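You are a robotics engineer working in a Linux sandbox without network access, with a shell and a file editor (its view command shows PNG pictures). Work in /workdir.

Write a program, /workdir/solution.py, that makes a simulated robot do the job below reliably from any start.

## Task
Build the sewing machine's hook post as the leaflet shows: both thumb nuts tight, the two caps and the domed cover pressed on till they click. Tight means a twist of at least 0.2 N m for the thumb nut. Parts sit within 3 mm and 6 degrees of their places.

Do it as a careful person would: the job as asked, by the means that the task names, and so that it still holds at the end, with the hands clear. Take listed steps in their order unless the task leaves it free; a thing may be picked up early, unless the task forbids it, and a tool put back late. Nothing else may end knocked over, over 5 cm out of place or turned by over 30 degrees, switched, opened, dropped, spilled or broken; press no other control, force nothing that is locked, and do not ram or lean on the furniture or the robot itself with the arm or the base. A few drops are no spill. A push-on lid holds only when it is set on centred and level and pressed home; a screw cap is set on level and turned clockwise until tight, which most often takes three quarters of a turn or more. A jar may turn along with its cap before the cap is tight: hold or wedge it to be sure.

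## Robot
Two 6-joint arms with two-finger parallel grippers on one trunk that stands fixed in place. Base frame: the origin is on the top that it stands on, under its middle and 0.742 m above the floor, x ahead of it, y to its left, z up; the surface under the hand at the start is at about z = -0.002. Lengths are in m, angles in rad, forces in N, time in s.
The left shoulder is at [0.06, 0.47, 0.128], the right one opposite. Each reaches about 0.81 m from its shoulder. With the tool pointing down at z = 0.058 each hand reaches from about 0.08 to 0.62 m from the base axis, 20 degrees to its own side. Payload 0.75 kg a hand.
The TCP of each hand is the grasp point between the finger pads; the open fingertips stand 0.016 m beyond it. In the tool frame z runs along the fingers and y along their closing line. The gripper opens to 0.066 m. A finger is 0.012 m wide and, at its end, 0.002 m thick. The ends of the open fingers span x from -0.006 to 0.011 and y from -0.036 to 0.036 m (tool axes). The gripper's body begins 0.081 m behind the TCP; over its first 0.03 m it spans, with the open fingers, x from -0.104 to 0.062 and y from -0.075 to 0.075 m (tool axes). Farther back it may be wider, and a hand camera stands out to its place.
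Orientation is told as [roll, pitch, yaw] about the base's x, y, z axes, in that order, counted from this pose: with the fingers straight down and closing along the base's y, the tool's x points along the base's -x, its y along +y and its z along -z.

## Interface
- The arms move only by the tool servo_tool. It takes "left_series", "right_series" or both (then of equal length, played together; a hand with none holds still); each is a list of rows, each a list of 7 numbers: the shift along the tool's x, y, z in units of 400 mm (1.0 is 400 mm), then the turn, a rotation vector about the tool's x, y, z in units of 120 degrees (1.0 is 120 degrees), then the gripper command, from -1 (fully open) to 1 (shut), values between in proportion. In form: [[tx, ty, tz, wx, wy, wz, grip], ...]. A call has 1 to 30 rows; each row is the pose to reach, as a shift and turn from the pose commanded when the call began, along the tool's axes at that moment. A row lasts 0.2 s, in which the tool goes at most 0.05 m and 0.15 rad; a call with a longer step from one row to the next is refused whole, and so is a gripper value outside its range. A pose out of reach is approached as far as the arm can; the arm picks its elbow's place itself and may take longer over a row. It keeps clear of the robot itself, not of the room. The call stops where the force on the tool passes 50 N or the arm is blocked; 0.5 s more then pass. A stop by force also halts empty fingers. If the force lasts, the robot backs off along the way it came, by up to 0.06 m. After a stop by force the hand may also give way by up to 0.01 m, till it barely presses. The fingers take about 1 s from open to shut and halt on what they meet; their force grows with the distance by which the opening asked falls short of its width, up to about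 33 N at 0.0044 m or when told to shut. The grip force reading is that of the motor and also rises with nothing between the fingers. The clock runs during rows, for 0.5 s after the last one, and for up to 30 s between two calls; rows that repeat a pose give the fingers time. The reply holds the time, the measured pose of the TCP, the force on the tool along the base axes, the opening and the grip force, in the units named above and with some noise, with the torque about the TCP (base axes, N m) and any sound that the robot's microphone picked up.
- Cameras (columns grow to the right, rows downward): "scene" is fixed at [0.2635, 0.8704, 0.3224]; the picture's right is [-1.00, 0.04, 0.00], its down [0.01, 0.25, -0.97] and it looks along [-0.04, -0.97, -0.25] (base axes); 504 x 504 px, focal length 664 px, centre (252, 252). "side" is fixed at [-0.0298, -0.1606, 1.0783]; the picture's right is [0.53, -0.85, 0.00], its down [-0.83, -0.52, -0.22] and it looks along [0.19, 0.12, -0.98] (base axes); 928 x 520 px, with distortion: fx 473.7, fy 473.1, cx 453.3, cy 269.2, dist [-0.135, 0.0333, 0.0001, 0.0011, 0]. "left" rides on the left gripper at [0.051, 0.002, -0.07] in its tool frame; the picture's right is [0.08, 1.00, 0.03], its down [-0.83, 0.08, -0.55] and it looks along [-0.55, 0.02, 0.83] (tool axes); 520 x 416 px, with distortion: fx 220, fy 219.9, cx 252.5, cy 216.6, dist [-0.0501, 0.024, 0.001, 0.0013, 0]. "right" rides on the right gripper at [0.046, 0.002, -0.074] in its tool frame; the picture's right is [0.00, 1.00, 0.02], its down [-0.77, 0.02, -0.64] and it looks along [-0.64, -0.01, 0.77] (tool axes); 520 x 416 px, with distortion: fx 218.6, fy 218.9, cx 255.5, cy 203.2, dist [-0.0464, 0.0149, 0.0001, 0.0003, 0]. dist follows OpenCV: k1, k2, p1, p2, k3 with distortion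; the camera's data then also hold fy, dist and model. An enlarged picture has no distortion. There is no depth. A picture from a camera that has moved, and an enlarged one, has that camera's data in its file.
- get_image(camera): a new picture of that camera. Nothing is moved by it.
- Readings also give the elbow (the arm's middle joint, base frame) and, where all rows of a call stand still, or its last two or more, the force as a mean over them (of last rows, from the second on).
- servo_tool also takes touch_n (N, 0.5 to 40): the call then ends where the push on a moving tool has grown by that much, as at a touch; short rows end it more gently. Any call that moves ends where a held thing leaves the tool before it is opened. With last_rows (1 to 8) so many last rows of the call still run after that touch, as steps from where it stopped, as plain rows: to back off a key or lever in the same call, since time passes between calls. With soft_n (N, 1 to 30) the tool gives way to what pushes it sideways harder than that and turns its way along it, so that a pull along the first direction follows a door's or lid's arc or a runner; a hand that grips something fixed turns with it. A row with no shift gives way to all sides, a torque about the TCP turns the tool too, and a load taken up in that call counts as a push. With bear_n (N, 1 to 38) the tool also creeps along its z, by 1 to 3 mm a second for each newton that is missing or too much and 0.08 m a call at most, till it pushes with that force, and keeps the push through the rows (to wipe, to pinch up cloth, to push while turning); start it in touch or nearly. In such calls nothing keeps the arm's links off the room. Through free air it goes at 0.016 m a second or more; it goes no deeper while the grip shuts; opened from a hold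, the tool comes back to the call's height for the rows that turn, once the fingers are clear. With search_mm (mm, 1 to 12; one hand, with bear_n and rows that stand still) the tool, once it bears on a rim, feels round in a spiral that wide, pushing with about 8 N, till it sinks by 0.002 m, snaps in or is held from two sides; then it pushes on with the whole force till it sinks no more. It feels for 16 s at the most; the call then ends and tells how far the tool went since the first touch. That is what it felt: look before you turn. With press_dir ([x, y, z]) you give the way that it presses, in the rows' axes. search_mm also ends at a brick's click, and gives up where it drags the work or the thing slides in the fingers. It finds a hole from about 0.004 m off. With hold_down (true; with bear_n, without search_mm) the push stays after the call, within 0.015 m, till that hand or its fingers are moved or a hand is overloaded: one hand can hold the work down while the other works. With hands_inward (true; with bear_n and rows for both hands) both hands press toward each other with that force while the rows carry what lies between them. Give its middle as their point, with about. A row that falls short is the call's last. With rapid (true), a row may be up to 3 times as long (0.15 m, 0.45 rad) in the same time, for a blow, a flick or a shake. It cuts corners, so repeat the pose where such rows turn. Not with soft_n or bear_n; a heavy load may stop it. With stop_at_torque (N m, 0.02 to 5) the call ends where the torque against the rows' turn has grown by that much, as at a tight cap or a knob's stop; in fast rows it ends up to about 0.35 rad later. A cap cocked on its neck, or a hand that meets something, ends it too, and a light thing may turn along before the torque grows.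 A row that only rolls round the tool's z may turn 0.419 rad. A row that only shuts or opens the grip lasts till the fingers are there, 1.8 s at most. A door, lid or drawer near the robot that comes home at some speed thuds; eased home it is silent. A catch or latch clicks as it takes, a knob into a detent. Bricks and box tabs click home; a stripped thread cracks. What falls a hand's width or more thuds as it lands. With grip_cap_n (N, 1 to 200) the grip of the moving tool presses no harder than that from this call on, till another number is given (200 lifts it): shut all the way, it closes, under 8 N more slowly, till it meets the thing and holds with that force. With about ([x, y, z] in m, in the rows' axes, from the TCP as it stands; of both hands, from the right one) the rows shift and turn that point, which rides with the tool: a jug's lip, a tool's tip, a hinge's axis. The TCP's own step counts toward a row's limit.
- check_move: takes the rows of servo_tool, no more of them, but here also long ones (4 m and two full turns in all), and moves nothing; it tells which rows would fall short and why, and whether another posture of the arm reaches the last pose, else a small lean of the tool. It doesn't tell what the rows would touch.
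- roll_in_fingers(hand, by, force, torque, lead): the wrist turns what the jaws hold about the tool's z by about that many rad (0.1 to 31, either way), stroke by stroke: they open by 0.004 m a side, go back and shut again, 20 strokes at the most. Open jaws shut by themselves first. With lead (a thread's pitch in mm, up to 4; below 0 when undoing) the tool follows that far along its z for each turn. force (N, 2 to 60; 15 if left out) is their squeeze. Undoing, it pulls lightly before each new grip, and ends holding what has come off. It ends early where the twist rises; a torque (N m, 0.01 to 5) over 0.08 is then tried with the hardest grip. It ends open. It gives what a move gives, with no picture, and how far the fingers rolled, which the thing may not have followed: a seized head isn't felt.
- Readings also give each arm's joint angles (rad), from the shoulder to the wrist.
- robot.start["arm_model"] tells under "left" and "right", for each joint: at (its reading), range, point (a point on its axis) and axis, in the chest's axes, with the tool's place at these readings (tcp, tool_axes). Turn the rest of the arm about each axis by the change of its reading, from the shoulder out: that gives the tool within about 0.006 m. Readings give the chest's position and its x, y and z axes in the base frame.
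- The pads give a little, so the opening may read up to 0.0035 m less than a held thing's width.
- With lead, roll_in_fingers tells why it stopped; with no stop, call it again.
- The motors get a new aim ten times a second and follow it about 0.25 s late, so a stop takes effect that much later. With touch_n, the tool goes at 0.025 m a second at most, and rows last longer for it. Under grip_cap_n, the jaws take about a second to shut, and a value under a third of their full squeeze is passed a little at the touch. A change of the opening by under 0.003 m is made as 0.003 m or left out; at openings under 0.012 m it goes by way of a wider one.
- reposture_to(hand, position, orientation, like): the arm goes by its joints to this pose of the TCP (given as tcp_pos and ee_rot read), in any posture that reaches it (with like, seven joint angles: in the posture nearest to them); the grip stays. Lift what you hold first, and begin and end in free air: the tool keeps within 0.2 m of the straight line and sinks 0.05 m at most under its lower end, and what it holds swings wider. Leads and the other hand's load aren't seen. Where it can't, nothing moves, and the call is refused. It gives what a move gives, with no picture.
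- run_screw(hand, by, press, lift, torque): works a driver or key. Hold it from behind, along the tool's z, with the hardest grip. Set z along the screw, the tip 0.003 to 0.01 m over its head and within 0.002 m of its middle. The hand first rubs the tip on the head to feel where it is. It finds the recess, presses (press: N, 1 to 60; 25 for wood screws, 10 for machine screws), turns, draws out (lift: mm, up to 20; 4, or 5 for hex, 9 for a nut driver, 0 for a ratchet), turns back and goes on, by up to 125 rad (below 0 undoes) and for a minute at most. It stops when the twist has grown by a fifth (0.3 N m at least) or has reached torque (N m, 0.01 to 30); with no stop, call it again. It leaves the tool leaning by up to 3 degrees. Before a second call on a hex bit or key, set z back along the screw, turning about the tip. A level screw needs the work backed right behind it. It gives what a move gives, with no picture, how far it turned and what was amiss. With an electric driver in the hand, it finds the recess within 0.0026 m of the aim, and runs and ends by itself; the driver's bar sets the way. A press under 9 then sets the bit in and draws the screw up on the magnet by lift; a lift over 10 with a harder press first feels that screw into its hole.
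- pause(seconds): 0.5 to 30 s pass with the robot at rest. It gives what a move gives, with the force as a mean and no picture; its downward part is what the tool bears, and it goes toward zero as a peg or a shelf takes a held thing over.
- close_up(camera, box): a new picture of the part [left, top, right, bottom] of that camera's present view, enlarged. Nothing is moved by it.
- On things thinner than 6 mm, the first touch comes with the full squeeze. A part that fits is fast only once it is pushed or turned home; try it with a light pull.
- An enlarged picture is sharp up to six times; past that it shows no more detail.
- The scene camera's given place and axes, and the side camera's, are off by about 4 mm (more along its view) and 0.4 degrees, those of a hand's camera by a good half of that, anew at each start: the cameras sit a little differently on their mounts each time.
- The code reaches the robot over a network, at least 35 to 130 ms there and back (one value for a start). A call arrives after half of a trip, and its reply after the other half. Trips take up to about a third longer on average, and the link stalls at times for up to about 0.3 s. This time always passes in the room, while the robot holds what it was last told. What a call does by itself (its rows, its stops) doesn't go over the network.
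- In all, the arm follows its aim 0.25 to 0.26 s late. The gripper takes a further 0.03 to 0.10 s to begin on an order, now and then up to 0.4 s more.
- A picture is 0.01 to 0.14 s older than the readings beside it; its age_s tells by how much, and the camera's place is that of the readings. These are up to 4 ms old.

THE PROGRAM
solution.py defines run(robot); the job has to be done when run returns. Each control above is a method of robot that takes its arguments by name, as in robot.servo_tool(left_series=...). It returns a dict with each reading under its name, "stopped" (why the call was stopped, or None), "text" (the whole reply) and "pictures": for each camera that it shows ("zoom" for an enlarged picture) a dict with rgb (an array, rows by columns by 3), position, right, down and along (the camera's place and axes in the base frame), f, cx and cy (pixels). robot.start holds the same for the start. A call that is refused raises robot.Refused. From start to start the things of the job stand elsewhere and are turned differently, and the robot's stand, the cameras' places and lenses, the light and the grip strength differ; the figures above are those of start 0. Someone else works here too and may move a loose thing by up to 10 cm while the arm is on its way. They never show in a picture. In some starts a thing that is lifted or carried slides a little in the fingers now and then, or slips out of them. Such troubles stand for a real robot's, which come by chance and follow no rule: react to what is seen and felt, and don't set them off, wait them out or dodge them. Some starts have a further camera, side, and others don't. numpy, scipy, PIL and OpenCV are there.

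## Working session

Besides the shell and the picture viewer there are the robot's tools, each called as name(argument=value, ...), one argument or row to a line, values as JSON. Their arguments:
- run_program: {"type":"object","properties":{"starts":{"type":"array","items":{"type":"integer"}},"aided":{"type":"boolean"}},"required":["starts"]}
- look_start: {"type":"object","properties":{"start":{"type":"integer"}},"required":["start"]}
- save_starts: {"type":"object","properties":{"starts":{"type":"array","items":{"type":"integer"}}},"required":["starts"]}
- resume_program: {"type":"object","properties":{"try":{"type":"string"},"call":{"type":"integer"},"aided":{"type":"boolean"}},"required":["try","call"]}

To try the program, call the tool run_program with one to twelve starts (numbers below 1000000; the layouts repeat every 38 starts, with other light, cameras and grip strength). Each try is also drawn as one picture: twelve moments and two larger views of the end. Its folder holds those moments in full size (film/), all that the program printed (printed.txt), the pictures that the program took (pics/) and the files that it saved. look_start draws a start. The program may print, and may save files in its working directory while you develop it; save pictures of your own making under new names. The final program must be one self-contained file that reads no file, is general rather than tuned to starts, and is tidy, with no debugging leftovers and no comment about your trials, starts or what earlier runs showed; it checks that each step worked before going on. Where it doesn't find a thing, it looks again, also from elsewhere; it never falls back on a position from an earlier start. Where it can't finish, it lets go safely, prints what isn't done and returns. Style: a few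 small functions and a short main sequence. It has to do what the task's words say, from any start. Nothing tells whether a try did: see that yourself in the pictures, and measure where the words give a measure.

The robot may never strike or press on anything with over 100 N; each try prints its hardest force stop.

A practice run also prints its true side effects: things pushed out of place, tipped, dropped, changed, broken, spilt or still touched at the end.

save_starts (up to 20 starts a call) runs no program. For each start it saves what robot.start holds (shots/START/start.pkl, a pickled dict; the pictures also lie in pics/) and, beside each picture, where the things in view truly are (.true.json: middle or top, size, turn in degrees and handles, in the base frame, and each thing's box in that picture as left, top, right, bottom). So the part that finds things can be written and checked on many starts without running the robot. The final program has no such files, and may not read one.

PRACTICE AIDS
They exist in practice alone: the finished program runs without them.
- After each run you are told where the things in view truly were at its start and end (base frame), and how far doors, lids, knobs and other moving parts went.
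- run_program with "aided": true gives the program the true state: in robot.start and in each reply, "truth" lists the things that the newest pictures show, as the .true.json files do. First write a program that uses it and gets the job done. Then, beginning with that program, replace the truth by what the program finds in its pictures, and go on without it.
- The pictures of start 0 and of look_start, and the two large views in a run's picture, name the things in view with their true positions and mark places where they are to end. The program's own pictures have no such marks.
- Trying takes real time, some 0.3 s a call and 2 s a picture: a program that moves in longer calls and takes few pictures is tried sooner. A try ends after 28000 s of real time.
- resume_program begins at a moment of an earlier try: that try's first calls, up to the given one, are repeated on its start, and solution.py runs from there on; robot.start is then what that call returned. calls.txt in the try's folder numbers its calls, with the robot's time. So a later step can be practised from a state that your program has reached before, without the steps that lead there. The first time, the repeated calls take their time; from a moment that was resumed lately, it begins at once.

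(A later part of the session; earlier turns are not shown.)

```bash
cd /workdir && wc -l dev/src/*.py dev/m_main.py && cat dev/m_main.py
```

```text
   78 dev/src/a_head.py
  126 dev/src/b_shape.py
   64 dev/src/c_parts.py
  173 dev/src/d_vision.py
   69 dev/src/dbg.py
  227 dev/src/e_arm.py
  230 dev/src/f_bench.py
  167 dev/src/h_survey.py
  149 dev/src/j_plan.py
  210 dev/src/k_work.py
  118 dev/m_main.py
 1611 total
# ---------------------------------------------------------------- the job

@dataclass
class Step:
    """A step of the leaflet: a part, what bears it, and its place, guided length and free fall (mm, on the plate)."""
    name: str
    host: str
    x: float
    z: float
    gate: float
    drop: float = 0.0
    rise: float = 0.0


STEPS = [Step("bush", "plate", 19, 11, 18, 2), Step("bush", "plate", -19, 11, 18, 2),
         Step("long shaft", "bush", 19, 14, 24), Step("short shaft", "bush", -19, 14, 24),
         Step("column", "plate", 0, 29, 20, rise=140),
         Step("nut", "plate", 82, 35.5, 14, 5.5), Step("nut", "plate", -82, 35.5, 14, 5.5),
         Step("head plate", "column", 0, 138, 30.5), Step("bearing", "head plate", 19, 154, 14.5, 3.5),
         Step("hook", "bearing", 19, 161.5, 7), Step("bobbin", "hook", 19, 172.5, 16, 3.5),
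         Step("bobbin cap", "hook", 19, 183.5, 5, 1.5), Step("wheel", "head plate", -22, 170, 11, 1),
         Step("needle cap", "head plate", -22, 170.4, 13, 1.5), Step("dome", "head plate", 19, 154, 38.5, 2)]
CLICKING = ["bobbin cap", "needle cap", "dome"]


def place_of(bench, step):
    size = MM * bench.scale
    nominal = bench.origin @ pose([step.x * size, 0, step.z * size], Y * np.pi / 2 * (step.name == "wheel"))
    host = min((t for t in bench.built if t.name == step.host), key=lambda t: norm((t.pose - nominal)[:2, 3]))
    return Place(host.pose @ inv(host.seat) @ nominal, max(step.gate, step.rise) * size, step.drop * size,
                 step.gate * size, FIRM if step.name in CLICKING else 8, host), nominal


def install(bench, step):
    """Fetch a part, set it in its place, make it fast and check it."""
    goal, nominal = place_of(bench, step)
    thing = min((t for t in bench.loose if t.name == step.name), key=lambda t: norm((t.pose - nominal)[:3, 3]))
    clicks, place = sum(arm.clicks for arm in bench.arms), None
    for _ in range(5):
        arm, grip, width, place = plan(bench, thing, goal)
        bench.letdowns.append(grip)
        take(bench, arm, thing, grip, width)
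        put(bench, arm, place)
        thing.rise = place.rise
        bench.letdowns.pop()
        if place is goal:
            break
    if step.name == "nut":
        arm = tighten(bench, thing, goal)
    for _ in range(2):
        if step.name in CLICKING and sum(arm.clicks for arm in bench.arms) == clicks:
            arm = press(bench, thing, goal)
    if step.name in CLICKING and sum(arm.clicks for arm in bench.arms) == clicks:
        raise Trouble(f"the {step.name} does not click")
    inspect(bench, arm, thing, goal)
    thing.pose, thing.seat = place_of(bench, step)[0].pose, nominal
    bench.loose.remove(thing)
    bench.built.append(thing)


def free_hands(bench):
    """Draw whatever a hand still holds straight up out of the work, and put it down on the table."""
    for arm in bench.arms:
        if arm.load:
            obstacles, load = bench.obstacles(arm, [arm.load]), arm.load.shape.moved(arm.grasp)
            for _ in range(9):
                if clearance(arm, arm.solve(arm.hand), obstacles, arm.opening, load) < 8 * MM:
                    arm.slide(raised(arm.hand, 20 * MM), 8 * MM)
            places = free_places(bench, arm.load)
            put(bench, arm, min(places, key=lambda p: effort(bench, arm, arm.load, p, inv(arm.grasp)[None], arm.opening).min()))
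        elif arm.jaws < WIDE:
            let_go(arm)


def persist(bench, step):
    """Work at a step until it is done, looking for the parts anew when one has gone astray."""
    for attempt in range(3):
        try:
            return install(bench, step)
        except Trouble as trouble:
            print(f"{trouble}; trying again")
            DBG.log('TROUBLE', trouble, traceback.format_exc().split('\n')[-6:-3]); DBG.shot('trouble', bench.origin[:3, 3], 2)  #D
            free_hands(bench)
            if isinstance(trouble, Lost):
                survey(bench, [t.name for t in bench.loose], [step.name])
    raise Trouble(f"the {step.name} could not be fitted")


def prepare(bench):
    if RESUME: return  #D
    calibrate(bench)
    survey(bench, [step.name for step in STEPS] + ["shaft block", "wheel block"])


def withdraw(bench):
    """Leave the bench with both hands empty and clear."""
    for action in free_hands, take_turn:
        try:
            action(bench)
        except Trouble as trouble:
            print(trouble)


def run(robot):
    robot = DBG.wrap(robot)  #D
    bench, steps = Bench(robot), list(STEPS)
    if RESUME: bench, first = load_state(robot, RESUME); steps = steps[first:]  #D
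    try:
        prepare(bench)
        while steps:
            save_state(bench, len(STEPS) - len(steps))  #D
            persist(bench, steps[0])
            steps.pop(0)
    except Trouble as trouble:
        print(f"{trouble}; not done:", ", ".join(step.name for step in steps))
    except Exception: print(traceback.format_exc()[-500:]); DBG.log(traceback.format_exc())  #D
    withdraw(bench)
    DBG.dump()  #D
```

```bash
cd /workdir && cat dev/src/k_work.py
```

```text
# ---------------------------------------------------------------- taking and placing

def locate(bench, arm, thing):
    """Measure a loose thing's pose from close by."""
    others = [MATS, *(t.body for t in bench.built + bench.loose if t is not thing)]
    view = arm.look(thing.body.corners, 25)
    reach = 14 * MM * view.f / norm(view.eye - thing.middle)
    guesses = [nudge(thing.pose, np.r_[0, 0, 0, Z * a * DEG]) for a in (0, -5, 5)]
    guesses = [thing.pose] + [guess for _, guess in sweep(view, thing.shape, guesses, reach, 4, others, keep=2)]
    match = max((fit_on_table(view, thing.shape, guess, others, 6) for guess in guesses), key=lambda m: m.quality)
    DBG.log('pre', thing.name, match.quality, gap(match.pose, thing.pose) * 1e3); DBG.pic('pre', view, [thing.shape.moved(match.pose)], others); DBG.keep('pre', view, name=thing.name, pose=match.pose, scale=bench.scale)  #D
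    if match.quality < 0.4:
        raise Lost(f"the {thing.name} is not where it was")
    thing.pose = match.pose if thing.name not in ROUND else nudge(thing.pose, np.r_[
        (match.pose - thing.pose)[:3, 3], swing(thing.pose[:3, 2], match.pose[:3, 2])])


def take(bench, arm, thing, grip, width):
    """Pick a thing up, after a last look at where it is."""
    take_turn(bench, arm)
    hold = inv(thing.pose) @ grip
    travel(bench, arm, raised(grip, 45 * MM))
    for height in (45 * MM, 22 * MM):
        arm.settle(raised(thing.pose @ hold, height), 4 * MM)
        locate(bench, arm, thing)
    arm.jaws = min(width + 12 * MM, WIDE)
    arm.settle(raised(thing.pose @ hold, 15 * MM), 2 * MM, PAD)
    arm.settle(thing.pose @ hold, 0.8 * MM, PAD, 1.2 * MM)
    arm.set_jaws(0)
    DBG.log('gripped', arm.opening * 1e3, width * 1e3, gap(arm.hand, thing.pose @ hold) * 1e3)  #D
    if abs(arm.opening + MM - width) > 4 * MM:
        raise Trouble(f"the fingers missed the {thing.name}")
    arm.load, arm.grasp = thing, inv(arm.hand) @ thing.pose
    arm.grasp[1, 3] = inv(hold)[1, 3]
    arm.slide(raised(arm.hand, thing.rise + 25 * MM), 8 * MM)
    see_load(arm, arm.look(carry(arm.hand @ arm.grasp, thing.shape.corners), 20))


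def see_load(arm, view, others=()):
    """Measure how the load sits between the fingers; it may have slid or swung about the pads."""
    shape, pad = arm.load.shape.moved(pose(-PAD) @ arm.grasp), arm.hand @ pose(PAD)
    doubt = spread([1.5, 0.3, 1.5], [0.5, 2, 0.5])
    match = fit([view], shape, pad, doubt, others, blur=10)
    if match.quality < 0.6:
        guesses = [pad @ pose([x * MM, 0, z * MM], Y * a * DEG) for x in (-4, 0, 4) for z in (-4, 0, 4, 8) for a in range(-32, 33, 4)]
        for _, guess in sweep(view, shape, guesses, 8, 4, plane=view.camera[:3, 2]):
            other = fit([view], shape, guess, doubt, others)
            match = other if other.quality > match.quality + 0.08 else match
    DBG.log('load', match.quality, gap(inv(pad) @ match.pose, np.eye(4)) * 1e3); DBG.pic('load', view, [shape.moved(match.pose), *others]); DBG.keep('load', view, name=arm.load.name, hand=arm.hand, grasp=arm.grasp, fix=arm.fix)  #D
    arm.grasp = inv(arm.hand) @ match.pose @ pose(-PAD) @ arm.grasp


def align(bench, arm, body, host):
    """Correct the hand's pose, and that of its load, by a picture of the work around a body and of the part that bears it."""
    held = [arm.load.shape.moved(arm.hand @ arm.grasp)] if arm.load else []
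    view = arm.look(np.concatenate([shape.corners for shape in [body, *held]]), 45)
    work = sum((t.body for t in bench.built[1:]), bench.built[0].body)
    pivot = pose([*body.corners.mean(0)[:2], body.corners[:, 2].min()])
    match = fit([view], work.moved(inv(pivot)), arm.fix @ pivot, spread([1, 1, 0.3], [0.02, 0.02, 0.15]), held or [body], blur=10)
    DBG.log('align', match.quality, gap(match.pose, arm.fix @ pivot) * 1e3)  #D
    if match.quality > 0.4:
        arm.fix = pivot @ inv(match.pose) @ arm.fix
        view.camera = arm.hand @ arm.mount
    if host is not bench.built[0]:
        rest = [t.body for t in bench.built if t is not host] + (held or [body])
        match = fit([view], host.shape, host.pose, spread([0.3, 0.3, 0.01], [0.01, 0.01, 0.3]), rest)
        DBG.log('host', host.name, match.quality, gap(match.pose, host.pose) * 1e3)  #D
        host.pose = match.pose if match.quality > 0.5 else host.pose
    if held:
        see_load(arm, view, [work])
    return view, work


def sink(arm, tip, target, push, clicks, guided=np.inf):
    """Lower a frame that rides with the hand, circling a little, until something clicks or it bears.

    It bears with the given force only once it is within the guided height of the target.
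    """
    phases, wrist = np.arange(1, 9) / 8, pose(-arm.links[2] * Z)
    circle = np.c_[np.cos(8 * phases), np.sin(8 * phases), 0 * phases] * np.sin(np.pi * phases)[:, None]
    free, level, wound, idle = arm.lag, (arm.hand @ tip)[2, 3], 0.0, np.clip(arm.force[2], 0, 8)
    for _ in range(60):
        now = arm.hand @ tip
        left = now[2, 3] - target[2, 3]
        DBG.log('  sink', gap(target, now) * 1e3, arm.force, arm.reply[arm.side + '_ft_torque'], arm.lag * 1e3)  #D
        if wound and arm.force[2] > idle + (push if left < guided else 5) or left < -4 * MM or arm.clicks > clicks:
            break
        more = max(now[2, 3] - level - 3 * MM, 0) - wound
        wound += more
        step = 0.6 * gap(arm.trimmed(raised(target, left) @ inv(tip), tip[:3, 3]) @ tip, now) + more * arm.give(tip[:3, 3])
        step[2] = -3 * MM - min(wound / 3, 4 * MM)
        level += step[2]
        if not arm.send([nudge(now, step * share) @ inv(tip) @ wrist @ pose(turn=0.008 * (wound > 0) * turn) @ inv(wrist)
                         for share, turn in zip(phases, circle)]):
            break
    if wound:
        arm.send([arm.hand] * 6, lag=free)
        DBG.log('  relaxed', gap(target, arm.hand @ tip) * 1e3, arm.force)  #D


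def put(bench, arm, place):
    """Bring the load over its place, let it down into it and let go."""
    thing, host, clicks = arm.load, place.host or bench.built[0], arm.clicks
    ways = effort(bench, arm, thing, replace(place, drop=place.drop + 6 * MM), inv(arm.grasp)[None], arm.opening)
    if np.isinf(ways.min()):
        raise Trouble(f"the {thing.name} sits badly in the fingers")
    seat = inv(host.pose) @ place.pose @ HANDLING[thing.name][0][ways.argmin()]
    body = thing.shape.moved(host.pose @ seat)

    def hover(height, slack, aside=np.eye(4)):
        arm.settle(raised(aside @ host.pose @ seat @ inv(arm.grasp), height), slack, arm.grasp[:3, 3])

    travel(bench, arm, raised(host.pose @ seat @ inv(arm.grasp), place.rise + HOVER))
    align(bench, arm, body, host)
    hover(place.rise + 10 * MM, 2 * MM)
    for attempt in range(7):
        hover(place.gate + 8 * MM, 2 * MM)
        align(bench, arm, body, host)
        aside = pose(turns(Z, 2.4 * attempt) @ X * 1.2 * MM * (attempt > 1))
        hover(place.gate + 3 * MM, 0.6 * MM, aside)
        sink(arm, arm.grasp, aside @ host.pose @ seat, min(place.push + 4 * attempt, FIRM), clicks, place.gate - 2.5 * MM)
        align(bench, arm, body, host)
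        DBG.log('left', (arm.hand @ arm.grasp - place.pose)[2, 3] * 1e3)  #D
        if (arm.hand @ arm.grasp - place.pose)[2, 3] < place.drop + 1.8 * MM:
            return let_go(arm)
        DBG.shot('stuck', place.pose[:3, 3])  #D
    raise Trouble(f"the {thing.name} does not go in")


def let_go(arm):
    """Open the fingers a little and lift the hand off."""
    if arm.load:
        arm.load.pose, arm.load = arm.hand @ arm.grasp, None
    arm.set_jaws(arm.opening + 11 * MM)
    arm.slide(raised(arm.hand, 40 * MM), 8 * MM)
    arm.set_jaws(WIDE)


def offset(bench, arm, thing, place):
    """How far a part that was put in its place stands above it; None if it does not show there."""
    view, work = align(bench, arm, thing.body, place.host)
    guesses = [raised(thing.pose, (place.pose - thing.pose)[2, 3] * share) for share in (0, 1)]
    match = max((fit([view], thing.shape.moved(pose(turn=g[:3, :3])), pose(g[:3, 3]), spread([0.3, 0.3, 3], 1.5), [work], 10)
                 for g in guesses), key=lambda m: m.quality)
    seen = match.pose @ pose(turn=thing.pose[:3, :3])
    DBG.log('CHECK', thing.name, match.quality, match.length, gap(seen, place.pose)[:3] * 1e3, swing(seen[:3, 2], place.pose[:3, 2]) / DEG); DBG.pic('check', view, [thing.shape.moved(seen), work])  #D
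    if match.quality < 0.35:
        return None
    thing.pose = seen
    return (seen - place.pose)[2, 3]


def inspect(bench, arm, thing, place):
    """Make sure that a part is seated, if need be from other sides."""
    for _ in range(4):
        height = offset(bench, arm, thing, place)
        if height is not None and height < 2.5 * MM:
            return
        hands = vantages(bench, arm, [thing.middle] * 300, 0.15, 0.22, 10 * DEG)
        for hand in hands[hands[:, 2, 2] > -0.85][:1]:
            travel(bench, arm, hand)
    raise Lost(f"the {thing.name} is not in its place") if height is None else Trouble(f"the {thing.name} is not seated")


# ---------------------------------------------------------------- pressing and turning

def press(bench, thing, place):
    """Press a part home with the fingertips."""
    arm, hand, tip = plan_press(bench, thing, place)
    take_turn(bench, arm)
    travel(bench, arm, raised(hand, 35 * MM))
    height, clicks = max(offset(bench, arm, thing, place) or 0, 0), arm.clicks
    arm.set_jaws(PRESS_SPAN * bench.scale)
    arm.settle(raised(hand, height + 8 * MM), 2 * MM, tip)
    align(bench, arm, thing.body, place.host)
    arm.settle(raised(hand, height + 4 * MM), 0.8 * MM, tip)
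    sink(arm, pose(tip), hand @ pose(tip), FIRM + 8, clicks)
    DBG.log('pressed', arm.clicks - clicks, arm.opening * 1e3)  #D
    arm.slide(raised(arm.hand, 30 * MM), 8 * MM)
    arm.set_jaws(WIDE)
    return arm


def tighten(bench, nut, place):
    """Screw a nut down stroke by stroke until it resists with more than the twist that is asked for, and then some."""
    arm, hands = plan_stroke(bench, nut, place)
    take_turn(bench, arm)
    arm.set_jaws(45 * MM)
    travel(bench, arm, raised(hands[0], 30 * MM))
    height, resisted, extra = place.drop, False, 0
    for stroke in range(60):
        if stroke % 5 == 0 or resisted:
            height = np.clip(offset(bench, arm, nut, place) or height, 0, 8 * MM)
        extra += extra > 0 or resisted and height < 2.2 * MM
        if extra == 3:
            let_go(arm)
            return arm
        arm.settle(raised(hands[0], height), 2 * MM, PAD)
        free = arm.lag
        arm.set_jaws(0)
        arm.send(raised(hands[1:], height - 2 * MM), lag=free, stop_at_torque=TIGHT * (1.8 if extra else 1.05))
        resisted = "torque grew" in arm.reply["text"]
        DBG.log('twist', stroke, resisted, -arm.torque @ arm.hand[:3, 2], arm.opening * 1e3)  #D
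        arm.send([arm.hand] * 2, lag=free)
        arm.set_jaws(45 * MM)
        reached = norm(hands - arm.hand, axis=(1, 2)).argmin()
        arm.send(raised(hands[reached::-1], height + 2 * MM), lag=free)
    raise Trouble("the nut does not get tight")
```

```bash
cd /workdir && cat dev/src/j_plan.py
```

```text
# ---------------------------------------------------------------- choosing grasps

LEANS = np.arange(-90, 91, 15) * DEG
PAD, TIP = np.array([[3, 0, 12], [3, 0, 16]]) * MM
PRESS_SPAN, FIRM, TIGHT = 15 * MM, 30, 0.2


@dataclass
class Hold:
    """Where the fingers take a part (mm): across what width, how far down, how deep, and how they are turned."""
    width: float
    lowest: float
    depth: float = 4
    turn: tuple = (0, 0, 0)

    def grips(self, scale):
        """Hand poses in the part's frame, leaning about the closing line."""
        for lean in LEANS:
            height = self.lowest * scale + self.depth * np.cos(lean) + 5 * abs(np.sin(lean))
            yield (pose(turn=np.array(self.turn) * DEG) @ pose(Z * height * MM, turns(Y, lean) @ DOWN)
                   @ pose(np.array([-3, 0, self.depth - 16]) * MM))


def alike(count, middle=None):
    """The turns that leave a part as it is; with a middle height, it may also be turned over."""
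    over = [] if middle is None else [pose(2 * middle * MM * Z, X * np.pi)]
    return np.array([pose(turn=Z * 2 * np.pi * k / count) @ flip for flip in [np.eye(4), *over] for k in range(count)])


HANDLING = {
    "bush": (alike(24), [Hold(23, 20)]),
    "long shaft": (alike(24), [Hold(10, 132, 10)]),
    "short shaft": (alike(24), [Hold(10, 114, 10)]),
    "column": (alike(2), [Hold(42, 92, 12)]),
    "nut": (alike(24), [Hold(27, 11, 8)]),
    "head plate": (alike(1), [Hold(42, 8), Hold(42, 8, turn=(0, 0, 180))]),
    "bearing": (alike(24), [Hold(22, 2)]),
    "hook": (alike(24), [Hold(32, 4, 6)]),
    "bobbin": (alike(24), [Hold(25, 5)]),
    "bobbin cap": (alike(24), [Hold(27, 2)]),
    "wheel": (alike(24, 0), [Hold(6, 1, turn=(90, 0, 0)), Hold(26, -1.5)]),
    "needle cap": (alike(2), [Hold(36, 3, 5), Hold(26, 3, 5, turn=(0, 0, 90))]),
    "dome": (alike(24), [Hold(41.6, 21, 9)]),
}


@dataclass
class Place:
    """Where a part rests, how far it must rise to come free, and how far it may drop into it."""
    pose: np.ndarray
    rise: float = 25 * MM
    drop: float = 0.0
    gate: float = 0.0
    push: float = 3.0
    host: Thing = None


HOVER = 20 * MM


def effort(bench, arm, thing, place, grips, width):
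    """How awkward each grip is at a place, for each way round of the part; infinite where it cannot be done."""
    hands = place.pose @ HANDLING[thing.name][0][:, None] @ grips
    joints = arm.solve(np.array([raised(hands, h) for h in np.linspace(place.drop, place.rise + HOVER, 3)]))
    ease = arm.ease(joints).min(0) - np.maximum(abs(np.diff(joints, axis=0)).max((0, -1)) - 0.6, 0)
    fair, result = (ease > 0) & (hands[..., 2, 2] < 0.1), np.full(ease.shape, np.inf)
    if fair.any():
        hands, joints = hands[fair], joints[:, fair]
        room = gaps(arm, joints, bench.obstacles(None, [thing]), width + 10 * MM).min(0)
        sight = unit(carry(hands, arm.mount[:3, 3]) - carry(hands, PAD))
        cost = (np.exp(-ease[fair] / 0.15) + 1.5 * (1 + hands[:, 2, 2]) + np.exp(-room[:, 12:] / (4 * MM)).sum(1) / 4
                + 2 * np.exp(-clearance(arm, joints, [NO_GO]).min(0) / (20 * MM)) + 0.5 * np.exp((sight[:, 2] - 1) / 0.04)
                + 3 * np.exp((arm.limits[0, 2] - joints[0, :, 2]) / 0.3))
        for letdown in bench.letdowns:
            cost += 2 * np.exp(-norm((hands - letdown) * [1, 1, 1, 10], axis=(1, 2)) ** 2)
        result[fair] = np.where(room.min(1) > 0.2 * MM, cost, np.inf)
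    return result


def plan(bench, thing, goal):
    """The arm, its pose and the width with which to take a thing, and the place to bring it to next."""
    holds = HANDLING[thing.name][1]
    choices = [(arm, np.array(list(hold.grips(bench.scale))), hold.width * MM * bench.scale)
               for arm in bench.arms for hold in holds]

    def efforts(place):
        return np.array([effort(bench, arm, thing, place, *rest) for arm, *rest in choices])

    first, places = efforts(Place(thing.pose, thing.rise)), [goal]
    table, onward = np.array([efforts(goal).min(1)]), np.zeros(1)
    if (first.min(1) + table).min() > 4:
        places += free_places(bench, thing)
        table = np.array([efforts(place).min(1) for place in places])
        hops, onward = (table[:, None] + table).min((2, 3)) + 1, np.r_[0, [np.inf] * (len(places) - 1)]
        for _ in range(3):
            onward = np.minimum(onward, (hops + onward).min(1))
    total = first.min(1) + table + onward[:, None, None]
    where, choice, lean = np.unravel_index(total.argmin(), total.shape)
    DBG.log('plan', thing.name, total.min(), 'via', where, choices[choice][0].side, choice, 'lean', LEANS[lean] / DEG)  #D
    if np.isinf(total.min()):
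        raise Trouble(f"no hand can take the {thing.name}")
    arm, grips, width = choices[choice]
    return arm, thing.pose @ HANDLING[thing.name][0][first[choice, :, lean].argmin()] @ grips[lean], width, places[where]


def free_places(bench, thing):
    """Places on the bare table where a thing can be put down and taken anew."""
    spots = np.array([(x, y, bench.level + 8 * MM) for x in np.arange(0.1, 0.5, 0.02) for y in np.arange(-0.3, 0.31, 0.02)])
    room = np.min([shape.distance(spots, 0.12) for shape in bench.obstacles(None, [thing])[1:]], axis=0)
    room -= 0.1 * abs(spots[:, 1])
    places = []
    for _ in range(3):
        spot = spots[room.argmax()]
        room[norm(spots - spot, axis=1) < 0.12] = -1
        places += [Place(pose(spot - 8 * MM * Z, Z * a * DEG)) for a in range(0, 360 // len(HANDLING[thing.name][0]), 30)]
    others = bench.obstacles(None, [thing])[1:]
    return [p for p in places if min(o.distance(carry(p.pose, thing.shape.balls()[:, :3]), 1.0).min() for o in others) > 12 * MM]


def plan_stroke(bench, nut, place):
    """The arm, and its poses, for the longest easy clockwise swing around a nut."""
    grips, options = np.array(list(HANDLING["nut"][1][0].grips(bench.scale))), []
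    hands = place.pose @ alike(24)[:, None] @ grips
    for arm in bench.arms:
        costs, joints = effort(bench, arm, nut, Place(place.pose, 10 * MM), grips, 35 * MM), arm.solve(hands)
        for first, count, lean in itertools.product(range(24), range(3, 11), range(len(grips))):
            run = (first - np.arange(count)) % 24, lean
            if abs(np.diff(joints[run], axis=0)).max() < 0.6:
                options.append((costs[run].max() + 25 / count, arm, hands[run]))
    cost, arm, hands = min(options, key=lambda option: option[0])
    DBG.log('stroke', cost, arm.side, len(hands), np.degrees(np.arccos(-hands[0, 2, 2])))  #D
    if np.isinf(cost):
        raise Trouble("no hand can turn the nut")
    return arm, hands


def plan_press(bench, thing, place):
    """The arm, its pose with the fingertips on top of a part, and the point between the tips that bears on it."""
    top, span = pose(thing.shape.corners[:, 2].max() * Z, Z * np.pi / 2), PRESS_SPAN * bench.scale
    tips = TIP + np.outer(np.sign(LEANS[3:10].round(3)), -4.5 * MM * X)
    grips = np.array([top @ pose(turn=turns(Y, lean) @ DOWN) @ pose(-tip) for lean, tip in zip(LEANS[3:10], tips)])
    costs = np.array([effort(bench, arm, thing, Place(place.pose, 15 * MM), grips, span - 8 * MM) for arm in bench.arms])
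    if np.isinf(costs.min()):
        raise Trouble(f"no hand can press the {thing.name}")
    side, way, lean = np.unravel_index(costs.argmin(), costs.shape)
    DBG.log('plan press', costs.min(), side, LEANS[3 + lean] / DEG, 'tip z', [carry(grips[lean], TIP + x * X)[2] * 1e3 for x in (-.0045, .0045)], top[2, 3] * 1e3)  #D
    return bench.arms[side], place.pose @ HANDLING[thing.name][0][way] @ grips[lean], tips[lean]
```

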